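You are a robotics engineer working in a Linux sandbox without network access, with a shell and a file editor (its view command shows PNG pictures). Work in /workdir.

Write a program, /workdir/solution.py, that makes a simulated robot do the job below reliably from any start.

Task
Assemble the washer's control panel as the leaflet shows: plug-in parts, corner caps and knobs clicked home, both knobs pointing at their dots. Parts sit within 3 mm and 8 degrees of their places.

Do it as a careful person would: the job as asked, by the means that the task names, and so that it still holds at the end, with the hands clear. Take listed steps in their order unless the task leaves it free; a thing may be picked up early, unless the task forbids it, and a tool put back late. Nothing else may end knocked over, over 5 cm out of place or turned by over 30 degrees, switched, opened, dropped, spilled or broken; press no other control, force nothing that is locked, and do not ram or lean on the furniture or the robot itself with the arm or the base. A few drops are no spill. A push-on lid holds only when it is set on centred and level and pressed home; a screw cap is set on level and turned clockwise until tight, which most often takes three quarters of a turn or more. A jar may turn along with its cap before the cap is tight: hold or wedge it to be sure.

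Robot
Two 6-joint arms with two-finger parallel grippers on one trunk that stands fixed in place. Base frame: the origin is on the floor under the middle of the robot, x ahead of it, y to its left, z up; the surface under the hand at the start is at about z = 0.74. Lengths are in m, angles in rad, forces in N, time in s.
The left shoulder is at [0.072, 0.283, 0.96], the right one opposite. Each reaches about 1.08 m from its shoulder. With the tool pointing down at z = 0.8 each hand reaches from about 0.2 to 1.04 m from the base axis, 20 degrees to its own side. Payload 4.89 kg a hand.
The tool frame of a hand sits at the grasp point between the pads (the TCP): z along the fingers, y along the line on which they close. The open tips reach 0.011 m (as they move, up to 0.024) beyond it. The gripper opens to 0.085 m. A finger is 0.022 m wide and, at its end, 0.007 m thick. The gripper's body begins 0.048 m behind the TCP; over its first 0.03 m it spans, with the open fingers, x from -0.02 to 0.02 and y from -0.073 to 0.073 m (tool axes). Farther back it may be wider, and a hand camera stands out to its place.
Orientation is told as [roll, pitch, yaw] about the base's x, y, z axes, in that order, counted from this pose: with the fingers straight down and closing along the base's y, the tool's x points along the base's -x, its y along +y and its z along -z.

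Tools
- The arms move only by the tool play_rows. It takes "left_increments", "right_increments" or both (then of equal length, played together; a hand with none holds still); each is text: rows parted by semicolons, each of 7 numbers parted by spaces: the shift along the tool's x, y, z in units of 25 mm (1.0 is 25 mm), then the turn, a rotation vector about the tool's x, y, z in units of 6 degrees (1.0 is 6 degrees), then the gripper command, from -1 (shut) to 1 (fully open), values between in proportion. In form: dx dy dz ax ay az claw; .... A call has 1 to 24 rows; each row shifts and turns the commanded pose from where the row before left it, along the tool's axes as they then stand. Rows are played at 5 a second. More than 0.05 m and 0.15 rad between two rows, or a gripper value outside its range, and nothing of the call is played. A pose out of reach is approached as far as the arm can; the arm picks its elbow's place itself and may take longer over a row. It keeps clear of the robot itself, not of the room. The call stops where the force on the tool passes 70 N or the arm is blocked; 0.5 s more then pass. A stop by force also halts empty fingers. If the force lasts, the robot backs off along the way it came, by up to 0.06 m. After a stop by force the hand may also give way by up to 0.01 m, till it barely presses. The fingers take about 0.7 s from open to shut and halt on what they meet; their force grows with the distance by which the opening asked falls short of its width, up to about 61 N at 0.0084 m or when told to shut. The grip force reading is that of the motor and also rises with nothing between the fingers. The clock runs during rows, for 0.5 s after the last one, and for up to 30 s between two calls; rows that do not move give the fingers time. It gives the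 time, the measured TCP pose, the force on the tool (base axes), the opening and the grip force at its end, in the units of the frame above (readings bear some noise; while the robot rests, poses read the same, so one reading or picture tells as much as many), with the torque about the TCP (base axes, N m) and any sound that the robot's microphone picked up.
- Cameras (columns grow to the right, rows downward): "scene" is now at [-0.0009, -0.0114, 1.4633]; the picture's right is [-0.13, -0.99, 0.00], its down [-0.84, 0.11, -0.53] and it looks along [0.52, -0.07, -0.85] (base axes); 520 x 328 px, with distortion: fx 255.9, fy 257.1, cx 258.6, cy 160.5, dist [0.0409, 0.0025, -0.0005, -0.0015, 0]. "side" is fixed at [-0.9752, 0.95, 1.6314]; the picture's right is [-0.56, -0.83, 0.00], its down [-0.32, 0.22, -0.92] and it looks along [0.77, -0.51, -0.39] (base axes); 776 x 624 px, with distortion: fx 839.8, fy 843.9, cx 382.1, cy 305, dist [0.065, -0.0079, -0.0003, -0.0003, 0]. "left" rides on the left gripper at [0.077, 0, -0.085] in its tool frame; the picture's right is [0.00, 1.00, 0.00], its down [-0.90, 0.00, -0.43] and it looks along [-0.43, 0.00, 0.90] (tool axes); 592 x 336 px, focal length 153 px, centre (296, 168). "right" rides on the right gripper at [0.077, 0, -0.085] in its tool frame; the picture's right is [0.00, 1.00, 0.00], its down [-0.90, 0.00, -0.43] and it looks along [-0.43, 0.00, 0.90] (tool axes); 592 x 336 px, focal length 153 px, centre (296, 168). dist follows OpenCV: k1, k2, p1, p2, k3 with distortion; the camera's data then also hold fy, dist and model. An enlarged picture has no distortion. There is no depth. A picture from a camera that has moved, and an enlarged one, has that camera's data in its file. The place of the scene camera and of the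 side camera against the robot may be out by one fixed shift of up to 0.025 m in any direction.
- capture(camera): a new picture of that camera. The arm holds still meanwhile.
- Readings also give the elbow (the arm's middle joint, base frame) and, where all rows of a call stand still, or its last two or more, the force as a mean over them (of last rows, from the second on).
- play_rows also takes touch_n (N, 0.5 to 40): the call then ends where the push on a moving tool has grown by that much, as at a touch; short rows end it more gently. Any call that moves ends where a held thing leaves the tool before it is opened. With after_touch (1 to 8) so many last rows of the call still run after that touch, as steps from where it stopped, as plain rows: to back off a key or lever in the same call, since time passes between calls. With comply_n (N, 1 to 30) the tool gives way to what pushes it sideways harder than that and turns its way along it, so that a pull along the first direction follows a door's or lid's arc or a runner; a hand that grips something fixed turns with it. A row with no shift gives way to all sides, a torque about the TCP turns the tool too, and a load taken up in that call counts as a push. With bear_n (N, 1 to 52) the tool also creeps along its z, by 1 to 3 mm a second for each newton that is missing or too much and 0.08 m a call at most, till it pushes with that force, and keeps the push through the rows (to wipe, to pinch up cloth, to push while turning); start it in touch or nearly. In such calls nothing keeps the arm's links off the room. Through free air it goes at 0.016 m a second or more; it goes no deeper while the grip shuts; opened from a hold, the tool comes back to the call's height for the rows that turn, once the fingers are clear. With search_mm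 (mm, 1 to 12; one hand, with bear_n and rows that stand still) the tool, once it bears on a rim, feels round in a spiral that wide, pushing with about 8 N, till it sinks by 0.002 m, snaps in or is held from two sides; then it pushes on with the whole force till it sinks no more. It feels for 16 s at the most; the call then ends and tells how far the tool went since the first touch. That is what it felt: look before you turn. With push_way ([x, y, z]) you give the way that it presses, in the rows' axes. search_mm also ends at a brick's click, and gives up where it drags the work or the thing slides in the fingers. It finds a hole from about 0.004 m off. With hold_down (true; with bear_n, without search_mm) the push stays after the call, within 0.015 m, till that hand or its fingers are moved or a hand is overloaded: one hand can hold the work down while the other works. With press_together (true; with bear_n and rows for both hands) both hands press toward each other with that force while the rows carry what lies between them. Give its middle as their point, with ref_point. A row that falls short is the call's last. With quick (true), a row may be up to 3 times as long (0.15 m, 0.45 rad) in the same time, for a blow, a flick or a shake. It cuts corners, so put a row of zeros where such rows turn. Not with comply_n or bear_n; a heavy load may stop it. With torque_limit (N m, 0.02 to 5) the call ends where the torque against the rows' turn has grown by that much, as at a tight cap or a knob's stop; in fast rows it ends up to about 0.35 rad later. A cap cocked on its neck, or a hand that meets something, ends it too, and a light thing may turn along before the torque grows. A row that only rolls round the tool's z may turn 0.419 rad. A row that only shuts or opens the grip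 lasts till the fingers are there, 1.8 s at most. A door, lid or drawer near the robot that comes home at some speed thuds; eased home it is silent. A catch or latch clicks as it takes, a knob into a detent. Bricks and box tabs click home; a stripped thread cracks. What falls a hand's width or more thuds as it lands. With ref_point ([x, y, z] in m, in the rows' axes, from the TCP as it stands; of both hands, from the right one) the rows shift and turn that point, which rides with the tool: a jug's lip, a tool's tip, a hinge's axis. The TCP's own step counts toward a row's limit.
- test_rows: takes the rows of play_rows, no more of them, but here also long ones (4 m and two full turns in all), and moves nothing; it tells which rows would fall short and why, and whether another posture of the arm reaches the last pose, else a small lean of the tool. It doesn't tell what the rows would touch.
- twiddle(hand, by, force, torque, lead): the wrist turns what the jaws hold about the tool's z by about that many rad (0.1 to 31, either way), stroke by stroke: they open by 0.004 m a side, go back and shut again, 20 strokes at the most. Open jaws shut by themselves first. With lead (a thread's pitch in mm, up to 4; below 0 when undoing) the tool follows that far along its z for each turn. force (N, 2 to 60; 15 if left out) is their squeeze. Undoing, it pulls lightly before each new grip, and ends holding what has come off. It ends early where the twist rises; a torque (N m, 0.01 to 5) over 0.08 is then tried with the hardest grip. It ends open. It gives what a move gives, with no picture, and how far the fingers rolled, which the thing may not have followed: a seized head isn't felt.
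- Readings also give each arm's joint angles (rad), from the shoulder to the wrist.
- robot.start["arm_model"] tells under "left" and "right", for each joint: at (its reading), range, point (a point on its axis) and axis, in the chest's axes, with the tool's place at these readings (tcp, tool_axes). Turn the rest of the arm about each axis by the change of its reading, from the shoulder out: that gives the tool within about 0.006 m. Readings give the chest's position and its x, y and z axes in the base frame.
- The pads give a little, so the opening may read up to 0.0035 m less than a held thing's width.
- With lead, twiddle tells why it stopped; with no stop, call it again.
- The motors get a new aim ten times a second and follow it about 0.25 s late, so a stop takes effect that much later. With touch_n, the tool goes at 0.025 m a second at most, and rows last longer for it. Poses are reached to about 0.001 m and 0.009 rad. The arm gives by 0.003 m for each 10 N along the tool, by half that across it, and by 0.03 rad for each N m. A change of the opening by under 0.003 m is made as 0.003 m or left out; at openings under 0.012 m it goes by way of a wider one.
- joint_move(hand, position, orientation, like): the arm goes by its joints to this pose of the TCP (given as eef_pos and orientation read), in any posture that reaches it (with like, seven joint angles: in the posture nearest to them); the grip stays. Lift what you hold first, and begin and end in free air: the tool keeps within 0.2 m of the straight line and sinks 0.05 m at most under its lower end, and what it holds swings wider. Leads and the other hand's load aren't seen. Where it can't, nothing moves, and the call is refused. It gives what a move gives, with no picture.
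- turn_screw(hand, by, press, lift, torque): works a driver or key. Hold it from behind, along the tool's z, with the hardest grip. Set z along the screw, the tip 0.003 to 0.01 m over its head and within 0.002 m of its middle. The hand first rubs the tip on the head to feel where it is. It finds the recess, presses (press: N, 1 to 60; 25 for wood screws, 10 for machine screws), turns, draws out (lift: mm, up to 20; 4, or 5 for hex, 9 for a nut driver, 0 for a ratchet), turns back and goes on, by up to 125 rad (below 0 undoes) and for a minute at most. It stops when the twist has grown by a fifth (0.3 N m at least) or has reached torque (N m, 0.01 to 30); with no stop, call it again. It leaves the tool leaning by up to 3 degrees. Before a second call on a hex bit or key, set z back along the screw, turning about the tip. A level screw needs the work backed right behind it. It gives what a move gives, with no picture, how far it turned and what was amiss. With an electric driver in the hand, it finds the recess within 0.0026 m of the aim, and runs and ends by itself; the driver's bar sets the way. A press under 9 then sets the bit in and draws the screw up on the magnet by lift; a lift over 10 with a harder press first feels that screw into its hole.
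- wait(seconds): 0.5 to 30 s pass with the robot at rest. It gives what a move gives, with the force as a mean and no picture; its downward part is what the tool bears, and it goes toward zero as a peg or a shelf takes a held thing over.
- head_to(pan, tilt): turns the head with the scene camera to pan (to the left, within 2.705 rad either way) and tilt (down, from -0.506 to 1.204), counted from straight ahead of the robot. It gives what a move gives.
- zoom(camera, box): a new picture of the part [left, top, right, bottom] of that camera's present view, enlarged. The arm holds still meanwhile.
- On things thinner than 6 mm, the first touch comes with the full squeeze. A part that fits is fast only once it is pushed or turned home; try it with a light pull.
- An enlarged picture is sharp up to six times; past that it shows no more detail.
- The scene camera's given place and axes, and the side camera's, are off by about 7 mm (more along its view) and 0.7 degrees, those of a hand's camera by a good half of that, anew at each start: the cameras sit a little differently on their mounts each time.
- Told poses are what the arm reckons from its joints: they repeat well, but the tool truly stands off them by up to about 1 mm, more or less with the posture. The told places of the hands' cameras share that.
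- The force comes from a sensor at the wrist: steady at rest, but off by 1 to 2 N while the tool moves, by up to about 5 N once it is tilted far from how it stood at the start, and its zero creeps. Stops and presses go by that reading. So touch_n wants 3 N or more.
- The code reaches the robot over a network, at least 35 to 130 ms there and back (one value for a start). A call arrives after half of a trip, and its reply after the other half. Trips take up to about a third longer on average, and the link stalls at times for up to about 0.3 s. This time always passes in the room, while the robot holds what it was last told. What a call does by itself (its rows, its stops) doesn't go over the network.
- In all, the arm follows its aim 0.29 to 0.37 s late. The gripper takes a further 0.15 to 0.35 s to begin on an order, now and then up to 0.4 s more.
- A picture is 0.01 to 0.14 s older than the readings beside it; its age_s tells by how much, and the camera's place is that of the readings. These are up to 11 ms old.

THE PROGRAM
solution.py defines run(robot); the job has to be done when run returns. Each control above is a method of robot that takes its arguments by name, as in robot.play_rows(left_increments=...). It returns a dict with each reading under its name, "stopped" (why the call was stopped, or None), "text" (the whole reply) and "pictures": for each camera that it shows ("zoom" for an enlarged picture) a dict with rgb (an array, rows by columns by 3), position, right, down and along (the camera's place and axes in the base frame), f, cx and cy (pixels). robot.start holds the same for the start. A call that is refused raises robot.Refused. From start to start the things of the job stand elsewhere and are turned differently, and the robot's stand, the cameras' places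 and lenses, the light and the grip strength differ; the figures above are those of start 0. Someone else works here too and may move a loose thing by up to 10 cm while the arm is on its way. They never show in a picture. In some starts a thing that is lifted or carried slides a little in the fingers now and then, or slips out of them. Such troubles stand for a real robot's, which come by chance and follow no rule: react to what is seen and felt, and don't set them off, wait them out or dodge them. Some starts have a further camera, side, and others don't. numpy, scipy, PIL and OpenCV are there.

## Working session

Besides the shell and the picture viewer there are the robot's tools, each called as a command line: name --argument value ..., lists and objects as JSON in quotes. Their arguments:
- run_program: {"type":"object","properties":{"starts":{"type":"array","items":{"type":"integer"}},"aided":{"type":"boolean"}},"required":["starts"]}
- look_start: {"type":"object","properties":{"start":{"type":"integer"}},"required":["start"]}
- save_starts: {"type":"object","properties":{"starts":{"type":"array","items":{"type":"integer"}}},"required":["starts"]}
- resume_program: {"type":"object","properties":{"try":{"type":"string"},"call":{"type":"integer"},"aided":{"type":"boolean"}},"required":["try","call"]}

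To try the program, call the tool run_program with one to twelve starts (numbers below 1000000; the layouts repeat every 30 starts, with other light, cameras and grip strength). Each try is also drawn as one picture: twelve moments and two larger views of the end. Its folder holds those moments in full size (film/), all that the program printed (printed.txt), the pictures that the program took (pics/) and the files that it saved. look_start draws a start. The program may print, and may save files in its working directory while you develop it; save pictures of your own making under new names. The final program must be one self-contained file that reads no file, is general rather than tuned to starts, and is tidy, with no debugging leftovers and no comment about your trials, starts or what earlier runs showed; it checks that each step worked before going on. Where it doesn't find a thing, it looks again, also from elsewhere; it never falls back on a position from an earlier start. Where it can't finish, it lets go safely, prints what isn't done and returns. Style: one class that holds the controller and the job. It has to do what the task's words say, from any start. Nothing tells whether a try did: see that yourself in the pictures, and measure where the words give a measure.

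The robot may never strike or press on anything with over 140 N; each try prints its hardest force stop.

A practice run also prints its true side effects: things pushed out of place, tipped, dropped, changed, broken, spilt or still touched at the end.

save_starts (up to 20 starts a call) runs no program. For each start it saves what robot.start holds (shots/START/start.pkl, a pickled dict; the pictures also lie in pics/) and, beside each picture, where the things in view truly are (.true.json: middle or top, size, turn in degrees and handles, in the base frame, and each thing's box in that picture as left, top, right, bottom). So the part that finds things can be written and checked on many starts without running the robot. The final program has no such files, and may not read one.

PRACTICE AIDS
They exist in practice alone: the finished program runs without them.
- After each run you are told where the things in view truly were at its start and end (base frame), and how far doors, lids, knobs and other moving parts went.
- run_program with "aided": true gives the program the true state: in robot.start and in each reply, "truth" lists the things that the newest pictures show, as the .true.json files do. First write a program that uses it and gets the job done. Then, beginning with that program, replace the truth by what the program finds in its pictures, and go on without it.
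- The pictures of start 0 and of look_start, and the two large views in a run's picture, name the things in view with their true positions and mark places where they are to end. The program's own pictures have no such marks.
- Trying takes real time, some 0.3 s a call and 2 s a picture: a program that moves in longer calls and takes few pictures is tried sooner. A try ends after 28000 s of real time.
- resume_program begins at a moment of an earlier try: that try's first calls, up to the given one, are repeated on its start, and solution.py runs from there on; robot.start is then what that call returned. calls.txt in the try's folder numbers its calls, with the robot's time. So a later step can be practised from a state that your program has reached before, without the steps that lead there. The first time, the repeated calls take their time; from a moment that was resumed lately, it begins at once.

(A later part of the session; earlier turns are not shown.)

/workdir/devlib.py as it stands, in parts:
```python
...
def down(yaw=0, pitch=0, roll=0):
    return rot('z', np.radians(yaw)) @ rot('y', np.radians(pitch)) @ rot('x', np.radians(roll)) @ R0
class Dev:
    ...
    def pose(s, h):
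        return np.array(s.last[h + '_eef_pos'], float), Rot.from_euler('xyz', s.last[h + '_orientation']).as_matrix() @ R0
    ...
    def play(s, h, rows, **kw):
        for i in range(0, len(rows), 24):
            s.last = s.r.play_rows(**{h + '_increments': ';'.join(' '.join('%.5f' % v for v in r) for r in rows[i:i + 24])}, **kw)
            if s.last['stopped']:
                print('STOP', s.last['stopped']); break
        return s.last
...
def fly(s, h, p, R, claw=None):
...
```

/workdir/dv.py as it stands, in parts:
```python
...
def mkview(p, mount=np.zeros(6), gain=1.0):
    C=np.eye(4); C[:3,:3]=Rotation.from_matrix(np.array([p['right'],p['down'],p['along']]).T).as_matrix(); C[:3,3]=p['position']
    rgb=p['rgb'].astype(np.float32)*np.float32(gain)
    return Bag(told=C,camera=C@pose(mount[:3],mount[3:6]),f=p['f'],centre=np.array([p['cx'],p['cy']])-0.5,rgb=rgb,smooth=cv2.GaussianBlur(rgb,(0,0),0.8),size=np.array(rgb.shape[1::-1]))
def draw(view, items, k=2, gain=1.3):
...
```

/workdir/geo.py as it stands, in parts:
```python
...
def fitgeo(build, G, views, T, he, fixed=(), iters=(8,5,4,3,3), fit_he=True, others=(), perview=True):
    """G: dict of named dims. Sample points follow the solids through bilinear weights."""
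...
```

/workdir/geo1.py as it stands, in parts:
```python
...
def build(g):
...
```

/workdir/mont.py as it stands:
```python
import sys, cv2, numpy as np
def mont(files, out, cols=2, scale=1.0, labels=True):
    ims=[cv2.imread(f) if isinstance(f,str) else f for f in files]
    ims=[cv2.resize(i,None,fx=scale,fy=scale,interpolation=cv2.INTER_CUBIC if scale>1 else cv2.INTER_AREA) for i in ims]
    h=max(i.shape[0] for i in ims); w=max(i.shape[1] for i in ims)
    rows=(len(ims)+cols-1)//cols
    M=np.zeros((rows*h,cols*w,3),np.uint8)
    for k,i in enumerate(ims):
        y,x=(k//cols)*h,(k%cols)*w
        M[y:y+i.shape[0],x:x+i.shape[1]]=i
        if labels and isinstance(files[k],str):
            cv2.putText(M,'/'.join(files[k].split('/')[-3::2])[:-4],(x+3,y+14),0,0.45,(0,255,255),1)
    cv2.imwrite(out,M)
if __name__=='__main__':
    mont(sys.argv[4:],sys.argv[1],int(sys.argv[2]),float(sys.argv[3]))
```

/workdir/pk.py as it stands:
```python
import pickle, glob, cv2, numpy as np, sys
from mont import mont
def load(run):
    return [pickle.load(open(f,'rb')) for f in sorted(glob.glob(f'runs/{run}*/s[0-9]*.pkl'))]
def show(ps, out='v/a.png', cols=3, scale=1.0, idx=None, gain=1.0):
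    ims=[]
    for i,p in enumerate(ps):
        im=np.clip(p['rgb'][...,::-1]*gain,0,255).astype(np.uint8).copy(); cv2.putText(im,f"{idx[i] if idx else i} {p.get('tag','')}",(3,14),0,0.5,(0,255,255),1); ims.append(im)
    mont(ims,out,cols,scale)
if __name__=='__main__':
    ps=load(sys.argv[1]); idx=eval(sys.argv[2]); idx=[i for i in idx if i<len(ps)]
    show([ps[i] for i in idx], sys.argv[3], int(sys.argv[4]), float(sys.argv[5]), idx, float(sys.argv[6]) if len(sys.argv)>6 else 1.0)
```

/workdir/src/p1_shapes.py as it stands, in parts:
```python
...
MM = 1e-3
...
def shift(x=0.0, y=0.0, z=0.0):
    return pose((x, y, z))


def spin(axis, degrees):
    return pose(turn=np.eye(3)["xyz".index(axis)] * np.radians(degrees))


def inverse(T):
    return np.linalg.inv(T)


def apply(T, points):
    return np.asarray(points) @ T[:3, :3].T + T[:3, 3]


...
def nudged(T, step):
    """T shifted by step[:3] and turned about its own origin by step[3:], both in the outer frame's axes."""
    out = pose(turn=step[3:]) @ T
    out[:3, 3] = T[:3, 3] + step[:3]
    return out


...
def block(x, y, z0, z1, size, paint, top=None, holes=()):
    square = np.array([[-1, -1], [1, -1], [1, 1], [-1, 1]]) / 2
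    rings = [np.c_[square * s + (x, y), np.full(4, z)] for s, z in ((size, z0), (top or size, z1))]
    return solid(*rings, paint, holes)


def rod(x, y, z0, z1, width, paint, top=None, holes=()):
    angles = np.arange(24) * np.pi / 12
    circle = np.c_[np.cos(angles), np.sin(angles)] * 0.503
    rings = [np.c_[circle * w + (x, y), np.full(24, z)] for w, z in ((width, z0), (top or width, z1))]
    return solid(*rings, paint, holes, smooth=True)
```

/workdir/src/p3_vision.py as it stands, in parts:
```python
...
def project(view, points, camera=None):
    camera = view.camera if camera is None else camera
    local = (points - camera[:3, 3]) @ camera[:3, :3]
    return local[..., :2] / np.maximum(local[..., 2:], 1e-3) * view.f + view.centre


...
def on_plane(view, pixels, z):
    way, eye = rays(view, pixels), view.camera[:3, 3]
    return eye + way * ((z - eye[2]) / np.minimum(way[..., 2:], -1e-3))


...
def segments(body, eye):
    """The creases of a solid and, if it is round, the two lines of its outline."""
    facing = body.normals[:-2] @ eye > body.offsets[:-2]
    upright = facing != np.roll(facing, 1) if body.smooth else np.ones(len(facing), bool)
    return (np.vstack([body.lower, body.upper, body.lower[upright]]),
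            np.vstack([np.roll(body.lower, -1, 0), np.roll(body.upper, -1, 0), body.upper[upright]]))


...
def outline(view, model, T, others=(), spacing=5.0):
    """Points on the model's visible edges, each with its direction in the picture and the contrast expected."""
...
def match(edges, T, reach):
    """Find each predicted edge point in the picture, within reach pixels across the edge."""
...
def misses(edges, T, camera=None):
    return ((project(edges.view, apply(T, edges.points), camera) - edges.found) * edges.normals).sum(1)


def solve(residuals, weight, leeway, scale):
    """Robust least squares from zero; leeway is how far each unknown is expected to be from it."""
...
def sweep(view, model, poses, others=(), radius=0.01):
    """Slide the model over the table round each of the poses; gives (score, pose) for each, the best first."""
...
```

```bash
cd /workdir; head -12 runs/006_start0/printed.txt | cut -c1-250; python3 pk.py 006 "[0,1,4,7,10,12,14,16,18,29,30,31,32,33,34,35,36,37,38,39,40,41,43,44]" v/a.png 4 0.8 1.4
```

```text
unreachable [ 0.37 -0.33  0.83] [-0.23  0.    2.91  3.34  1.47 -0.21]
1 0.0852 0.0
0.5 0.0644 0.0
0.27 0.0543 0.0
-0.25 0.0324 0.1
-0.53 0.02 0.1
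-0.75 0.01 0.1
-1 0.0 45.6
STOP stopped in row 8 (right hand): the force on the tool changed by as much as was asked; the commanded pose now lies on the row's line, as far along as the tool got
-1 stopped in row 8 (right hand): the force on the tool changed by as much as was asked; the commanded pose now lies on the row's line, as far along as the tool got [0.3509, -0.4001, 0.764] [-0.4, 0.7, 1.4] 0.0 109.8
clock: 109.8
left_eef_pos: [0.4, 0.4505, 1.0498]
```

View /workdir/v/a.png

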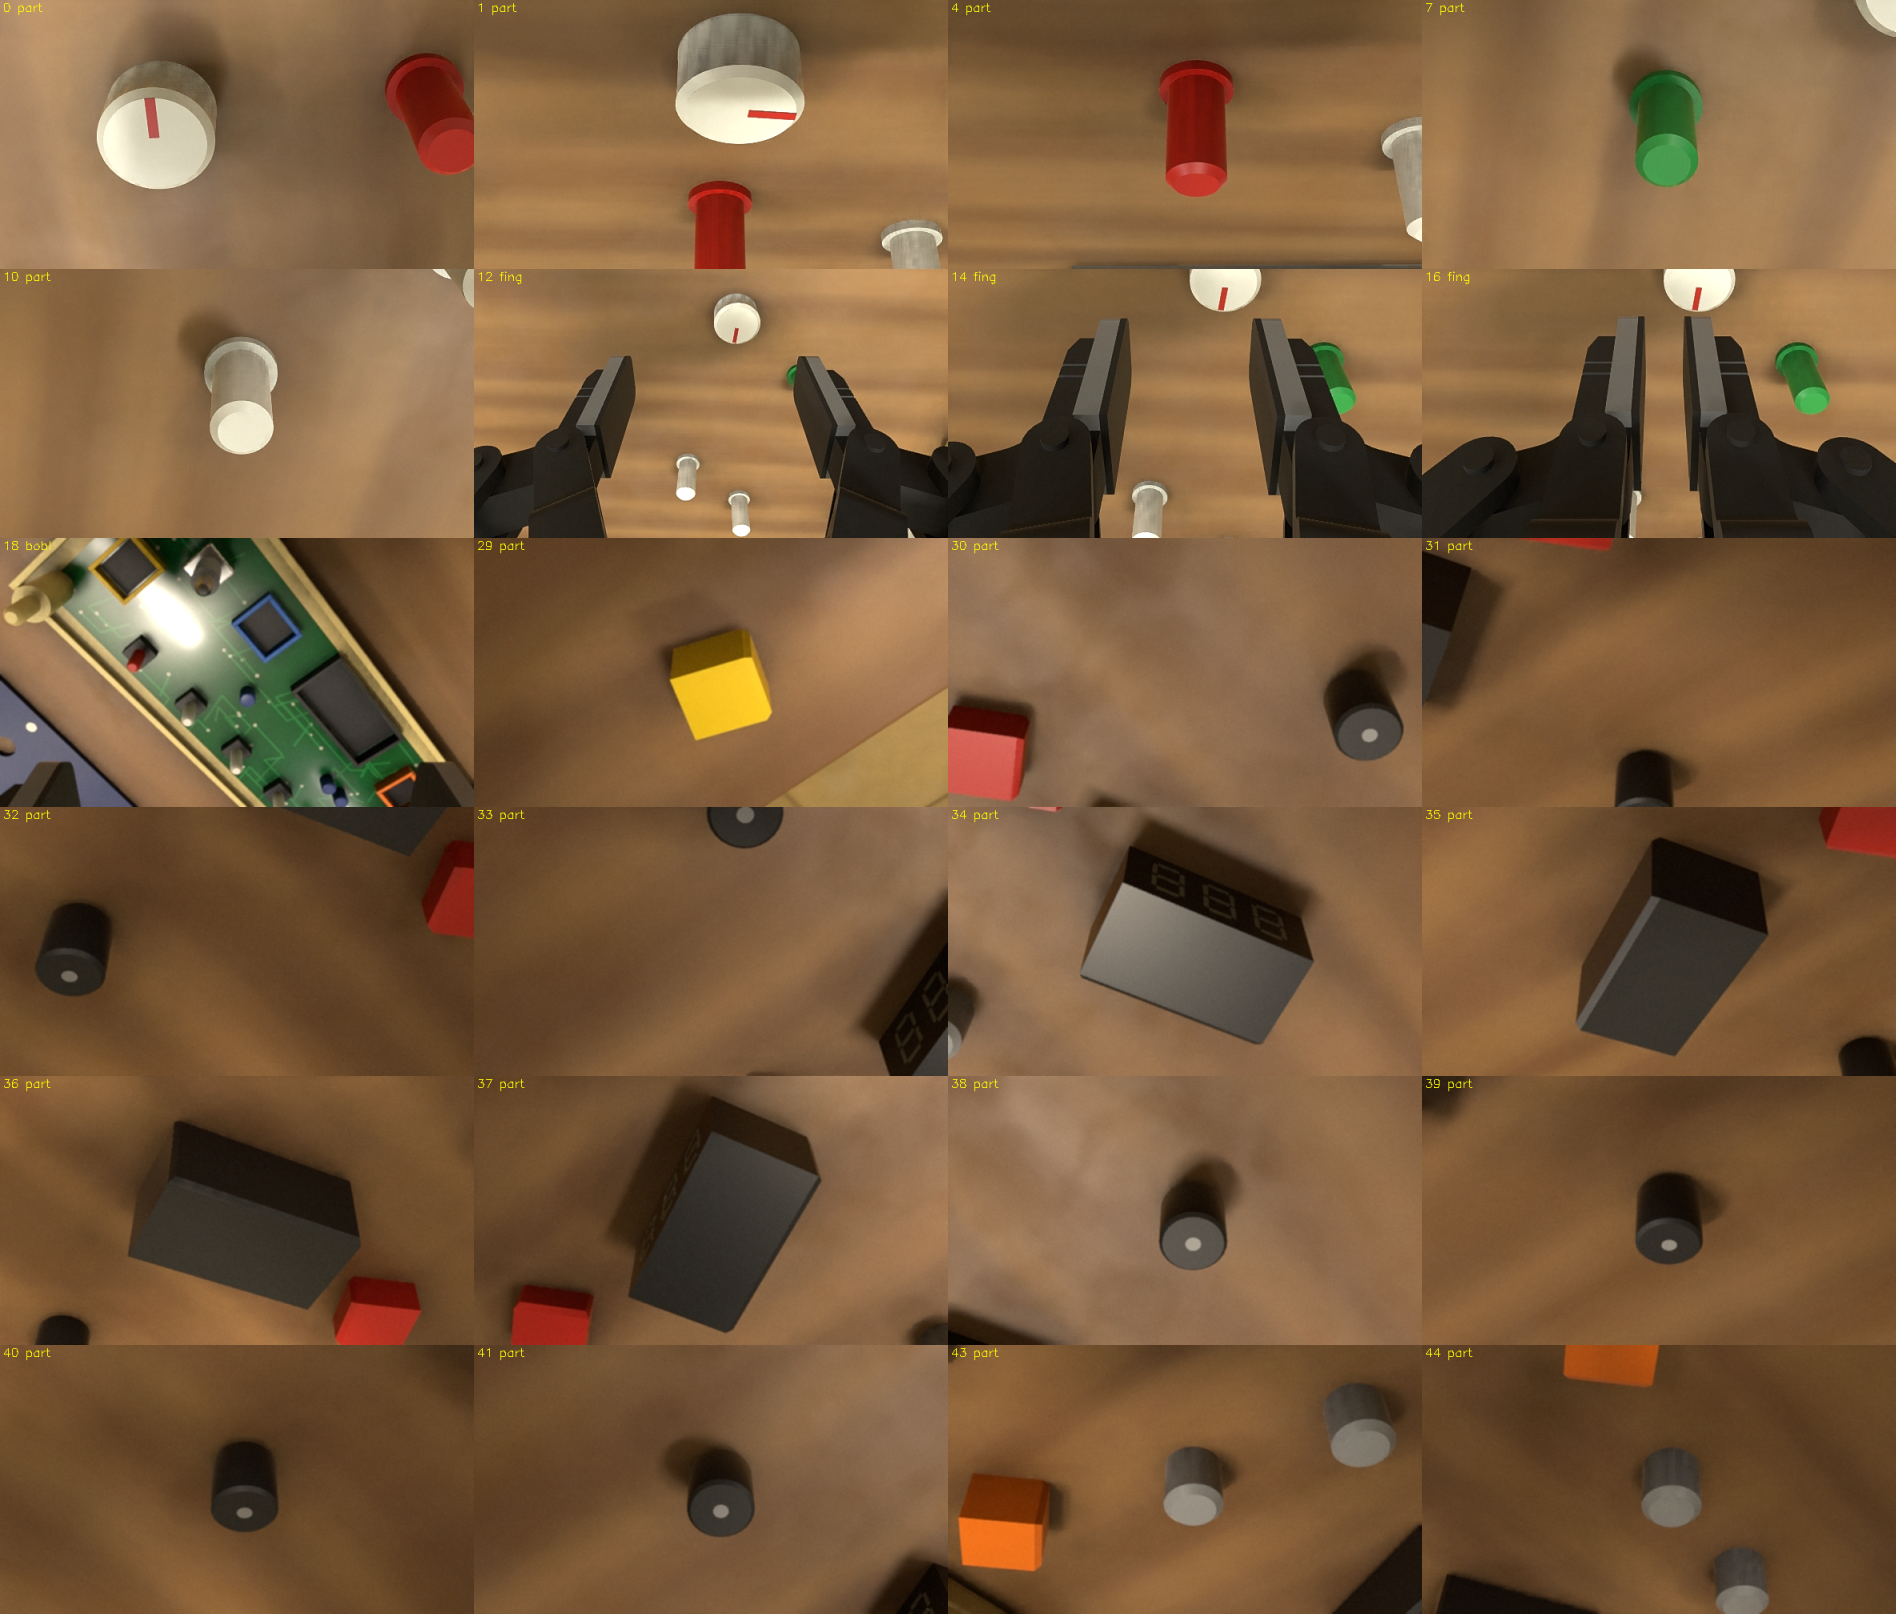

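```bash
cd /workdir; cat > geo3.py <<'EOF'
from geo import *
ps=load('006'); G0,TB,heR=pickle.load(open('geo1.pkl','rb'))
exec(open('geo1.py').read().split('def build')[1].split('T=shift')[0].join(['def build','']))
G0['pl']=282; BM=build(G0)
vs=[mkview(p) for p in ps[18:23]]
Ts=[]
for v in vs:
    T=sweep(v,BM,[TB@spin('z',a) for a in(-1,0,1)],radius=0.012)[0][1]; f=fit([v],BM,T,leeway=(.01,.01,.01,0,0,.1)); Ts.append(f.pose); print(f.share,f.pose[:3,3])
heL=np.zeros(6); T=TB
for reach in (4,3,3):
    sets=[match(outline(v,BM,t),t,reach) for v,t in zip(vs,Ts)]
    x=solve(lambda x:np.concatenate([misses(e,nudged(T,x[:6]),e.view.told@pose(heL[:3]+x[6:9],heL[3:]+x[9:])) for e in sets]),np.concatenate([e.weight for e in sets]),[.01,.01,.001,0,0,.1]+[.003]*3+[.006]*3,20 if reach==4 else 2)
    T=nudged(T,x[:6]); heL+=x[6:]; print(T[:3,3],heL*1000)
np.save('he0L.npy',heL)
out=[]
def job(idx,he,bld,G,T,yaws=(0,),fixed=()):
    views=[mkview(ps[i],he) for i in idx]
    T=sweep(views[0],bld(G),[T@spin('z',0) if a==0 else shift(*T[:3,3])@spin('z',a)@shift(*-T[:3,3])@T for a in yaws],radius=0.006)[0][1]
    G,T,_=fitgeo(bld,G,views,T,he,fixed=fixed,iters=(12,8,6,4,3),fit_he=False)
    out.extend(draw(v,[(bld(G),T,())],1.0) for v in views[:3])
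def knob(g):
    g=Bag(**g); return [rod(0,0,0,g.z1,g.d,'white'),rod(0,0,g.z1,g.z2,g.d,'white',g.d2),block(0,g.my,g.z2,g.z2+.1,(g.mw,g.ml),'red')]
job([0,1,2],heR,knob,dict(z1=14,z2=17,d=32,d2=27,my=8,mw=2.5,ml=11),shift(0.545,-0.27,0.74),range(0,360,6))
def button(c):
    def f(g):
        g=Bag(**g); return [rod(0,0,0,g.fz,g.fd,c),rod(0,0,g.fz,g.z1,g.d,c),rod(0,0,g.z1,g.z2,g.d,c,g.d2)]
    return f
gb=dict(fz=2.5,fd=21,z1=30,d=16,z2=33,d2=12)
job([3,4,5],heR,button('red'),gb,shift(0.594,-0.268,0.74)); job([8,9,10],heR,button('white'),gb,shift(0.578,-0.373,0.74))
def box(c):
    def f(g):
        g=Bag(**g); return [block(0,0,-g.h/2+g.cz,g.h/2,(g.a,g.b),c),block(0,0,-g.h/2,-g.h/2+g.cz,(g.a-2*g.c,g.b-2*g.c),c,(g.a,g.b))]+([block(0,0,g.h/2,g.h/2+.1,(g.la,g.lb),'white')] if 'la' in vars(g) else [])
    return f
job([23,24,25,26],heL,box('blue'),dict(a=20,b=17,h=22,cz=2,c=1,la=12,lb=10),shift(0.61,0.086,0.7485)@spin('z',37)@spin('x',90),(0,90,180,270))
job([34,35,36,37],heL,box('black'),dict(a=54,b=24,h=31,cz=2,c=1),shift(0.582,0.216,0.752)@spin('z',115)@spin('x',90),(0,180))
def buzz(g):
    g=Bag(**g); return [rod(0,0,0,2,g.d-2,'black',g.d),rod(0,0,2,g.z1,g.d,'black'),rod(0,0,g.z1,g.z2,g.d,'black',g.d2),rod(0,0,g.z2,g.z2+.1,g.dd,'grey')]
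job([38,39,40,41],heL,buzz,dict(z1=18,z2=19,d=18,d2=16,dd=4),shift(0.673,0.228,0.74))
def cap(g):
    g=Bag(**g); return [rod(0,0,0,g.z1,g.d,'grey'),rod(0,0,g.z1,g.z2,g.d,'grey',g.d2)]
job([42,43,44,45],heL,cap,dict(z1=14,z2=16,d=16,d2=12),shift(0.495,0.195,0.74))
mont([o[40:300,130:460] for o in out],'v/a.png',6)
EOF
python3 geo3.py | grep -v "^[0-9]* [0-9]* share"
cat > ex4.py <<'EOF'
def run(robot):
    d = Dev(robot); h = 'right'
    np.set_printoptions(precision=2, suppress=True, linewidth=150)
    d.fly(h, [0.45, -0.3, 0.85], down(0))
    p, R = d.pose(h); q0 = np.array(d.last['right_joint angles'])
    def rep(t):
        pp, RR = d.pose(h); print(t, np.r_[(pp - p) * 1000, Rot.from_matrix(RR @ R.T).as_rotvec() * 1000], np.round((np.array(d.last['right_joint angles']) - q0) * 1000)[[0,1,3,4,5,6]])
    c = 0
    for s in [1] * 10 + [-1] * 12:
        d.play(h, [[-0.01 * s, 0, 0, 0, 0, 0, 1]]); c += 0.25 * s; rep('x %.2f' % c)
    c = 0
    for s in [1] * 8 + [-1] * 10:
        d.play(h, [[0, 0, 0, 0, 0, -0.003 / 0.10472 * s, 1]]); c += 3 * s; rep('yaw %.2f' % c)
    for i in range(4):
        d.play(h, [[0, 0, -1, 0, 0, 0, 1], [0, 0, 1, 0, 0, 0, 1]]); rep('updown')
    for i in range(12):
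        d.play(h, [[0, 0, 0.08, 0, 0, 0, 1]]); rep('down2')
EOF
cat devlib.py ex4.py > solution.py
```

```text
0.6754096 [ 0.50507169 -0.04462128  0.7477085 ]
0.8415181 [ 0.50409455 -0.04214589  0.7475589 ]
0.79005843 [ 0.50119628 -0.04189546  0.74782807]
0.87701035 [ 0.49983293 -0.04441037  0.74756254]
0.74666846 [ 0.50257511 -0.03864882  0.74649878]
[ 0.50209528 -0.04414102  0.73998988] [-0.9264855  -1.35837149  7.13966214  3.36470362 -6.35894848  8.27446006]
[ 0.5018899  -0.04408899  0.73981846] [-0.71648774 -1.36567459  7.46765567  4.08378211 -7.23948236  9.94130097]
[ 0.50188768 -0.04408906  0.73981774] [-0.7100661  -1.36681121  7.46838827  4.08034655 -7.26858929  9.97764896]
{'z1': 14.96, 'z2': 16.2, 'd': 35.63, 'd2': 34.61, 'my': 10.12, 'mw': 5.42, 'ml': 11.47}
[ 0.5421 -0.2622  0.74  ] [  0.     0.   149.09] [-1.12 -0.88 -0.32 -9.2  -3.16 -0.6 ]
{'fz': 2.9, 'fd': 21.02, 'z1': 30.92, 'd': 15.95, 'z2': 30.94, 'd2': 16.02}
[ 0.5934 -0.2675  0.74  ] [ 0.    0.   -4.77] [-1.12 -0.88 -0.32 -9.2  -3.16 -0.6 ]
{'fz': 3.17, 'fd': 21.0, 'z1': 31.13, 'd': 16.02, 'z2': 31.7, 'd2': 15.37}
[ 0.577  -0.3723  0.74  ] [ 0.    0.   -2.45] [-1.12 -0.88 -0.32 -9.2  -3.16 -0.6 ]
{'a': 20.22, 'b': 16.5, 'h': 22.16, 'cz': 1.82, 'c': 1.27, 'la': 12.26, 'lb': 10.84}
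[0.6087 0.0867 0.7485] [86.67 28.59 28.59] [-0.71 -1.37  7.47  4.08 -7.27  9.98]
{'a': 54.11, 'b': 23.18, 'h': 31.1, 'cz': 1.76, 'c': 1.09}
[0.5805 0.2167 0.752 ] [55.88 86.92 86.92] [-0.71 -1.37  7.47  4.08 -7.27  9.98]
{'z1': 17.59, 'z2': 18.82, 'd': 17.93, 'd2': 16.29, 'dd': 4.06}
[0.6713 0.2288 0.74  ] [0.   0.   2.51] [-0.71 -1.37  7.47  4.08 -7.27  9.98]
{'z1': 14.06, 'z2': 15.8, 'd': 16.07, 'd2': 12.73}
[0.4934 0.1959 0.74  ] [0.   0.   1.59] [-0.71 -1.37  7.47  4.08 -7.27  9.98]
```

View /workdir/v/a.png

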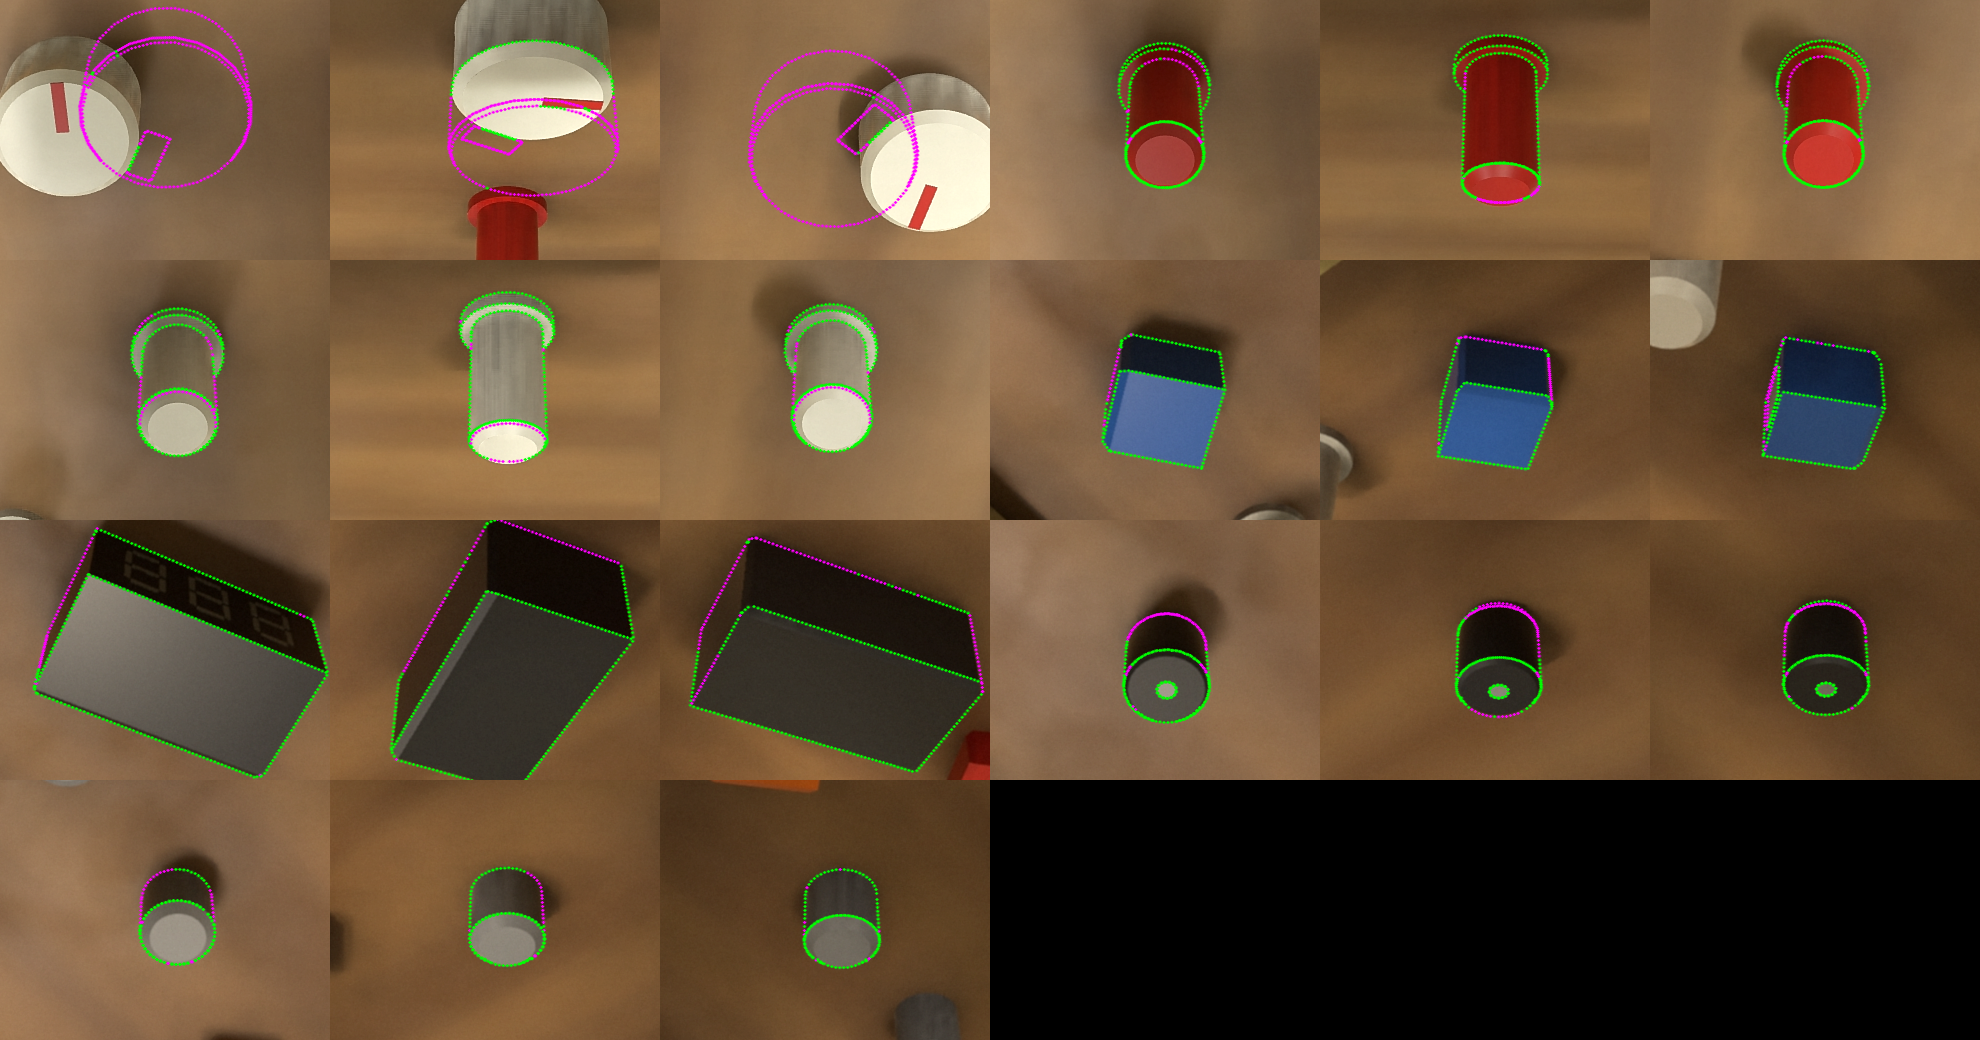

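run_program --starts '[0]'

```text
start 0: the program ran to its end; ended at 52 s after 57 calls; force stops 0; side effects: none; picture: runs/007_start0/film.png
truly, at the start (base frame, m): control board middle [0.504, -0.045, 0.768], turned -91.0 degrees; power button middle [0.594, -0.268, 0.756], turned -103.0 degrees; programme button middle [0.602, 0.034, 0.756], turned -78.0 degrees; programme button middle [0.578, -0.373, 0.756], turned -45.0 degrees; programme button middle [0.62, -0.2, 0.756], turned -17.0 degrees; programme button middle [0.527, -0.422, 0.756], turned 124.0 degrees; start button middle [0.427, -0.331, 0.756], turned -76.0 degrees; panel fascia middle [0.341, -0.045, 0.75], turned -95.0 degrees; motor relay middle [0.61, 0.086, 0.748], turned 37.0 degrees; pump relay middle [0.471, 0.145, 0.748], turned -48.0 degrees; valve relay middle [0.294, 0.195, 0.748], turned -111.0 degrees; fuse carrier middle [0.582, 0.283, 0.745], turned -140.0 degrees; display module middle [0.582, 0.216, 0.752], turned 115.0 degrees; round buzzer middle [0.673, 0.228, 0.749], turned -39.0 degrees; corner cap middle [0.651, 0.023, 0.748], turned 37.0 degrees; corner cap middle [0.495, 0.195, 0.748], turned 87.0 degrees
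truly, at the end (base frame, m): control board middle [0.504, -0.045, 0.768], turned -91.0 degrees; power button middle [0.594, -0.268, 0.756], turned -103.0 degrees; programme button middle [0.602, 0.034, 0.756], turned -78.0 degrees; programme button middle [0.578, -0.373, 0.756], turned -45.0 degrees; programme button middle [0.62, -0.2, 0.756], turned -17.0 degrees; programme button middle [0.527, -0.422, 0.756], turned 124.0 degrees; start button middle [0.427, -0.331, 0.756], turned -76.0 degrees; panel fascia middle [0.341, -0.045, 0.75], turned -95.0 degrees; motor relay middle [0.61, 0.086, 0.748], turned 37.0 degrees; pump relay middle [0.471, 0.145, 0.748], turned -48.0 degrees; valve relay middle [0.294, 0.195, 0.748], turned -111.0 degrees; fuse carrier middle [0.582, 0.283, 0.745], turned -140.0 degrees; display module middle [0.582, 0.216, 0.752], turned 115.0 degrees; round buzzer middle [0.673, 0.228, 0.749], turned -39.0 degrees; corner cap middle [0.651, 0.023, 0.748], turned 37.0 degrees; corner cap middle [0.495, 0.195, 0.748], turned 87.0 degrees
 ] [-1.  2. -1.  0.  0.  0.]
x 0.25 [1.4 0.  0.  0.  0.  0. ] [-1.  2. -1.  0.  0.  0.]
x 0.00 [1.4 0.  0.  0.  0.  0. ] [-1.  2. -1.  0.  0.  0.]
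x -0.25 [0.3 0.1 0.  0.  0.  0. ] [0. 0. 0. 0. 0. 0.]
x -0.50 [0.3 0.1 0.  0.  0.  0. ] [0. 0. 0. 0. 0. 0.]
yaw 3.00 [0.3 0.1 0.  0.  0.  9. ] [ 0.  0.  0.  0.  0. -8.]
yaw 6.00 [0.3 0.1 0.  0.  0.  9. ] [ 0.  0.  0.  0.  0. -8.]
yaw 9.00 [0.3 0.1 0.  0.  0.  9. ] [ 0.  0.  0.  0.  0. -8.]
yaw 12.00 [ 0.3  0.1  0.   0.   0.  18. ] [  0.   0.   0.   0.   0. -17.]
yaw 15.00 [ 0.3  0.1  0.   0.   0.  18. ] [  0.   0.   0.   0.   0. -17.]
yaw 18.00 [ 0.3  0.1  0.   0.   0.  18. ] [  0.   0.   0.   0.   0. -17.]
yaw 21.00 [ 0.3  0.1  0.   0.   0.  28. ] [  0.   0.   0.   0.   0. -26.]
yaw 24.00 [ 0.3  0.1  0.   0.   0.  26. ] [  0.   0.   0.   0.   0. -26.]
yaw 21.00 [ 0.3  0.1  0.   0.   0.  26. ] [  0.   0.   0.   0.   0. -26.]
yaw 18.00 [ 0.3  0.1  0.   0.   0.  18. ] [  0.   0.   0.   0.   0. -17.]
yaw 15.00 [ 0.3  0.1  0.   0.   0.  18. ] [  0.   0.   0.   0.   0. -17.]
yaw 12.00 [ 0.3  0.1  0.   0.   0.  18. ] [  0.   0.   0.   0.   0. -17.]
yaw 9.00 [0.3 0.1 0.  0.  0.  9. ] [ 0.  0.  0.  0.  0. -8.]
yaw 6.00 [0.3 0.1 0.  0.  0.  9. ] [ 0.  0.  0.  0.  0. -8.]
yaw 3.00 [0.3 0.1 0.  0.  0.  9. ] [ 0.  0.  0.  0.  0. -8.]
yaw 0.00 [0.3 0.1 0.  0.  0.  0. ] [0. 0. 0. 0. 0. 0.]
yaw -3.00 [0.3 0.1 0.  0.  0.  0. ] [0. 0. 0. 0. 0. 0.]
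yaw -6.00 [0.3 0.1 0.  0.  0.  0. ] [0. 0. 0. 0. 0. 0.]
updown [0.4 0.3 0.2 0.  0.  0. ] [ 0.  0. -1. -1.  0.  0.]
updown [0.5 0.4 0.2 0.  0.  0. ] [ 0.  0. -1. -1.  0.  2.]
updown [ 0.5  0.5 -0.2  0.   0.   0. ] [0. 2. 0. 0. 0. 2.]
updown [ 0.1  0.8 -0.3  0.   0.   0. ] [0. 2. 0. 0. 0. 2.]
down2 [-0.2  0.6 -2.2  0.   0.   0. ] [0. 5. 2. 7. 0. 2.]
down2 [ 0.1  0.9 -4.1  0.   0.   0. ] [ 0. 10.  4. 14.  0.  2.]
down2 [ 0.3  0.8 -6.   0.   0.   0. ] [ 0. 16.  7. 21.  0.  2.]
down2 [ 0.2  0.7 -8.1  0.   0.   0. ] [ 0. 21.  9. 28.  0.  2.]
down2 [  0.    0.8 -10.4   0.    0.    0. ] [ 0. 26. 11. 35.  0.  2.]
down2 [  0.1   0.8 -12.1   0.    0.    0. ] [ 0. 31. 13. 44.  0.  2.]
down2 [  0.    0.7 -14.1   0.    0.    0. ] [ 0. 37. 14. 51.  0.  2.]
down2 [  0.2   0.7 -16.    0.    0.    0. ] [ 2. 42. 18. 58.  0.  2.]
down2 [  0.    0.8 -18.1   0.    0.    0. ] [ 0. 47. 20. 65.  0.  2.]
down2 [ -0.1   0.9 -20.2   0.    0.    0. ] [ 2. 52. 21. 74.  0.  2.]
down2 [ -0.1   0.7 -22.3   0.    0.    0. ] [ 0. 57. 23. 81.  0.  2.]
down2 [ -0.1   0.8 -24.4   0.    0.    0. ] [ 2. 63. 25. 88.  0.  2.]
```

```bash
cd /workdir; head -42 runs/007_start0/printed.txt
```

```text
x 0.25 [ 1.   0.  -0.1  0.   0.   0. ] [-1.  2. -1.  0.  0.  0.]
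x 0.50 [1.1 0.  0.  0.  0.  0. ] [-1.  2. -1.  0.  0.  0.]
x 0.75 [1.1 0.  0.  0.  0.  0. ] [-1.  2. -1.  0.  0.  0.]
x 1.00 [1.1 0.  0.  0.  0.  0. ] [-1.  2. -1.  0.  0.  0.]
x 1.25 [1.1 0.  0.  0.  0.  0. ] [-1.  2. -1.  0.  0.  0.]
x 1.50 [ 2.  -0.3 -0.3  0.   0.   0. ] [-1.  3. -5. -1.  0.  0.]
x 1.75 [ 2.1 -0.3 -0.2  0.   0.   0. ] [-1.  3. -5.  0.  0.  0.]
x 2.00 [ 2.1 -0.3 -0.2  0.   0.   0. ] [-1.  3. -5.  0.  0.  0.]
x 2.25 [ 2.1 -0.3 -0.2  0.   0.   0. ] [-1.  3. -5.  0.  0.  0.]
x 2.50 [ 2.  -0.2 -0.2  0.   0.   0. ] [-1.  3. -5.  0.  0.  0.]
x 2.25 [ 2.1 -0.2 -0.2  0.   0.   0. ] [-1.  3. -5.  0.  0.  0.]
x 2.00 [ 2.1 -0.3 -0.2  0.   0.   0. ] [-1.  3. -5.  0.  0.  0.]
x 1.75 [ 2.1 -0.3 -0.2  0.   0.   0. ] [-1.  3. -5.  0.  0.  0.]
x 1.50 [ 2.1 -0.3 -0.2  0.   0.   0. ] [-1.  3. -5.  0.  0.  0.]
x 1.25 [ 2.1 -0.3 -0.2  0.   0.   0. ] [-1.  3. -5.  0.  0.  0.]
x 1.00 [1.4 0.  0.  0.  0.  0. ] [-1.  2. -1.  0.  0.  0.]
x 0.75 [1.4 0.  0.  0.  0.  0. ] [-1.  2. -1.  0.  0.  0.]
x 0.50 [1.4 0.  0.  0.  0.  0. ] [-1.  2. -1.  0.  0.  0.]
x 0.25 [1.4 0.  0.  0.  0.  0. ] [-1.  2. -1.  0.  0.  0.]
x 0.00 [1.4 0.  0.  0.  0.  0. ] [-1.  2. -1.  0.  0.  0.]
x -0.25 [0.3 0.1 0.  0.  0.  0. ] [0. 0. 0. 0. 0. 0.]
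x -0.50 [0.3 0.1 0.  0.  0.  0. ] [0. 0. 0. 0. 0. 0.]
yaw 3.00 [0.3 0.1 0.  0.  0.  9. ] [ 0.  0.  0.  0.  0. -8.]
yaw 6.00 [0.3 0.1 0.  0.  0.  9. ] [ 0.  0.  0.  0.  0. -8.]
yaw 9.00 [0.3 0.1 0.  0.  0.  9. ] [ 0.  0.  0.  0.  0. -8.]
yaw 12.00 [ 0.3  0.1  0.   0.   0.  18. ] [  0.   0.   0.   0.   0. -17.]
yaw 15.00 [ 0.3  0.1  0.   0.   0.  18. ] [  0.   0.   0.   0.   0. -17.]
yaw 18.00 [ 0.3  0.1  0.   0.   0.  18. ] [  0.   0.   0.   0.   0. -17.]
yaw 21.00 [ 0.3  0.1  0.   0.   0.  28. ] [  0.   0.   0.   0.   0. -26.]
yaw 24.00 [ 0.3  0.1  0.   0.   0.  26. ] [  0.   0.   0.   0.   0. -26.]
yaw 21.00 [ 0.3  0.1  0.   0.   0.  26. ] [  0.   0.   0.   0.   0. -26.]
yaw 18.00 [ 0.3  0.1  0.   0.   0.  18. ] [  0.   0.   0.   0.   0. -17.]
yaw 15.00 [ 0.3  0.1  0.   0.   0.  18. ] [  0.   0.   0.   0.   0. -17.]
yaw 12.00 [ 0.3  0.1  0.   0.   0.  18. ] [  0.   0.   0.   0.   0. -17.]
yaw 9.00 [0.3 0.1 0.  0.  0.  9. ] [ 0.  0.  0.  0.  0. -8.]
yaw 6.00 [0.3 0.1 0.  0.  0.  9. ] [ 0.  0.  0.  0.  0. -8.]
yaw 3.00 [0.3 0.1 0.  0.  0.  9. ] [ 0.  0.  0.  0.  0. -8.]
yaw 0.00 [0.3 0.1 0.  0.  0.  0. ] [0. 0. 0. 0. 0. 0.]
yaw -3.00 [0.3 0.1 0.  0.  0.  0. ] [0. 0. 0. 0. 0. 0.]
yaw -6.00 [0.3 0.1 0.  0.  0.  0. ] [0. 0. 0. 0. 0. 0.]
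updown [0.4 0.3 0.2 0.  0.  0. ] [ 0.  0. -1. -1.  0.  0.]
updown [0.5 0.4 0.2 0.  0.  0. ] [ 0.  0. -1. -1.  0.  2.]
```

```bash
cd /workdir
cat > geo4.py <<'EOF'
from geo import *
ps=load('006'); G0,TB,heR=pickle.load(open('geo1.pkl','rb'))
out=[]
def knob(g):
    g=Bag(**g); return [rod(0,0,0,g.z1,g.d,'white'),rod(0,0,g.z1,g.z2,g.d,'white',g.d2),block(0,g.my,g.z2,g.z2+.1,(g.mw,g.ml),'red')]
G=dict(z1=15,z2=17,d=30,d2=26,my=8,mw=2.5,ml=10)
views=[mkview(ps[i],heR) for i in (0,1,2)]
T=sweep(views[0],knob(G),[shift(0.528,-0.27,0.74)@spin('z',a) for a in range(0,360,6)],radius=0.012)[0][1]
G,T,_=fitgeo(knob,G,views,T,heR,iters=(10,8,6,4,3),fit_he=False)
out=[draw(v,[(knob(G),T,())],1.0) for v in views]
def tip(w): return 11.2+np.sqrt(57.5**2-(w/2-5.7)**2)-44.1
def hand(w):
    t=tip(w); h=w/2; m=[]
    for s in(-1,1):
        m+=[block(0,s*(h+3.75),t-37.5,t,(22,7.5),'grey'),block(0,s*(h+10.5),t-37.5,t-6,(15,6),'finger'),block(0,s*(h+14),t-55,t-37.5,(28,28),'finger')]
    return m
R0=np.diag([-1.,1,-1,1])
def tool(p):
    r=p['read'];h=p['hand'];T=np.eye(4);T[:3,:3]=Rotation.from_euler('xyz',r[h+'_orientation']).as_matrix();T[:3,3]=r[h+'_eef_pos'];return T@R0
def wire(v,model,T,k=1,gain=2.2,im=None):
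    if im is None: im=cv2.resize(np.clip(v.rgb[...,::-1]*gain,0,255).astype(np.uint8),None,fx=k,fy=k,interpolation=cv2.INTER_CUBIC)
    for b in model:
        a,c=segments(b,apply(inverse(T),v.camera[:3,3]))
        for p,q in zip(project(v,apply(T,a)),project(v,apply(T,c))): cv2.line(im,tuple(np.int32((p+.5)*k)),tuple(np.int32((q+.5)*k)),(0,255,0),1)
    return im
for i in (11,13,15):
    p=ps[i]; out.append(wire(mkview(p,heR),hand(p['read']['right_grip_width']*1000),tool(p)))
p5=load('005')
for i in (0,3,4):
    p=p5[i]; v=mkview(p); T=tool(p); im=np.clip(v.rgb[...,::-1]*1.8,0,255).astype(np.uint8)[:,130:400]; im=cv2.resize(im,None,fx=2,fy=2,interpolation=cv2.INTER_CUBIC); 
    ax=0 if i==4 else 1
    for a in range(-120,121,20):
        for z in range(-160,41,20):
            q=np.zeros(3);q[ax]=a;q[2]=z; u=(project(v,apply(T,q*MM))-[130,0])*2
            cv2.circle(im,tuple(np.int32(u)),3 if a==0 and z==0 else 1,(0,0,255) if a%100 and z%100 else (255,255,0),-1)
    out.append(im)
mont(out,'v/a.png',3)
# leaflet corners from the two start hand pictures and the scene picture
for s in (0,):
    d=pickle.load(open(f'shots/{s}/start.pkl','rb'))
z=load('005')[4]; v=mkview(z)
print(on_plane(v,np.array([[(793-624)/1.2,(704-392)/1.2],[(1131-624)/1.2,(666-392)/1.2]]),0.74))
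EOF
python3 geo4.py
```

```text
10 969 share 0.939 med 0.262
8 1018 share 0.963 med 0.19
6 1021 share 0.964 med 0.179
4 1021 share 0.964 med 0.169
3 1021 share 0.962 med 0.162
{'z1': 16.02, 'z2': 18.09, 'd': 31.08, 'd2': 26.94, 'my': 7.77, 'mw': 2.74, 'ml': 11.68}
[ 0.5205 -0.2629  0.74  ] [ 0.    0.   -6.34] [-1.12 -0.88 -0.32 -9.2  -3.16 -0.6 ]
[[ 0.70159799  0.09361946  0.74      ]
 [ 0.70957192 -0.32783481  0.74      ]]
```

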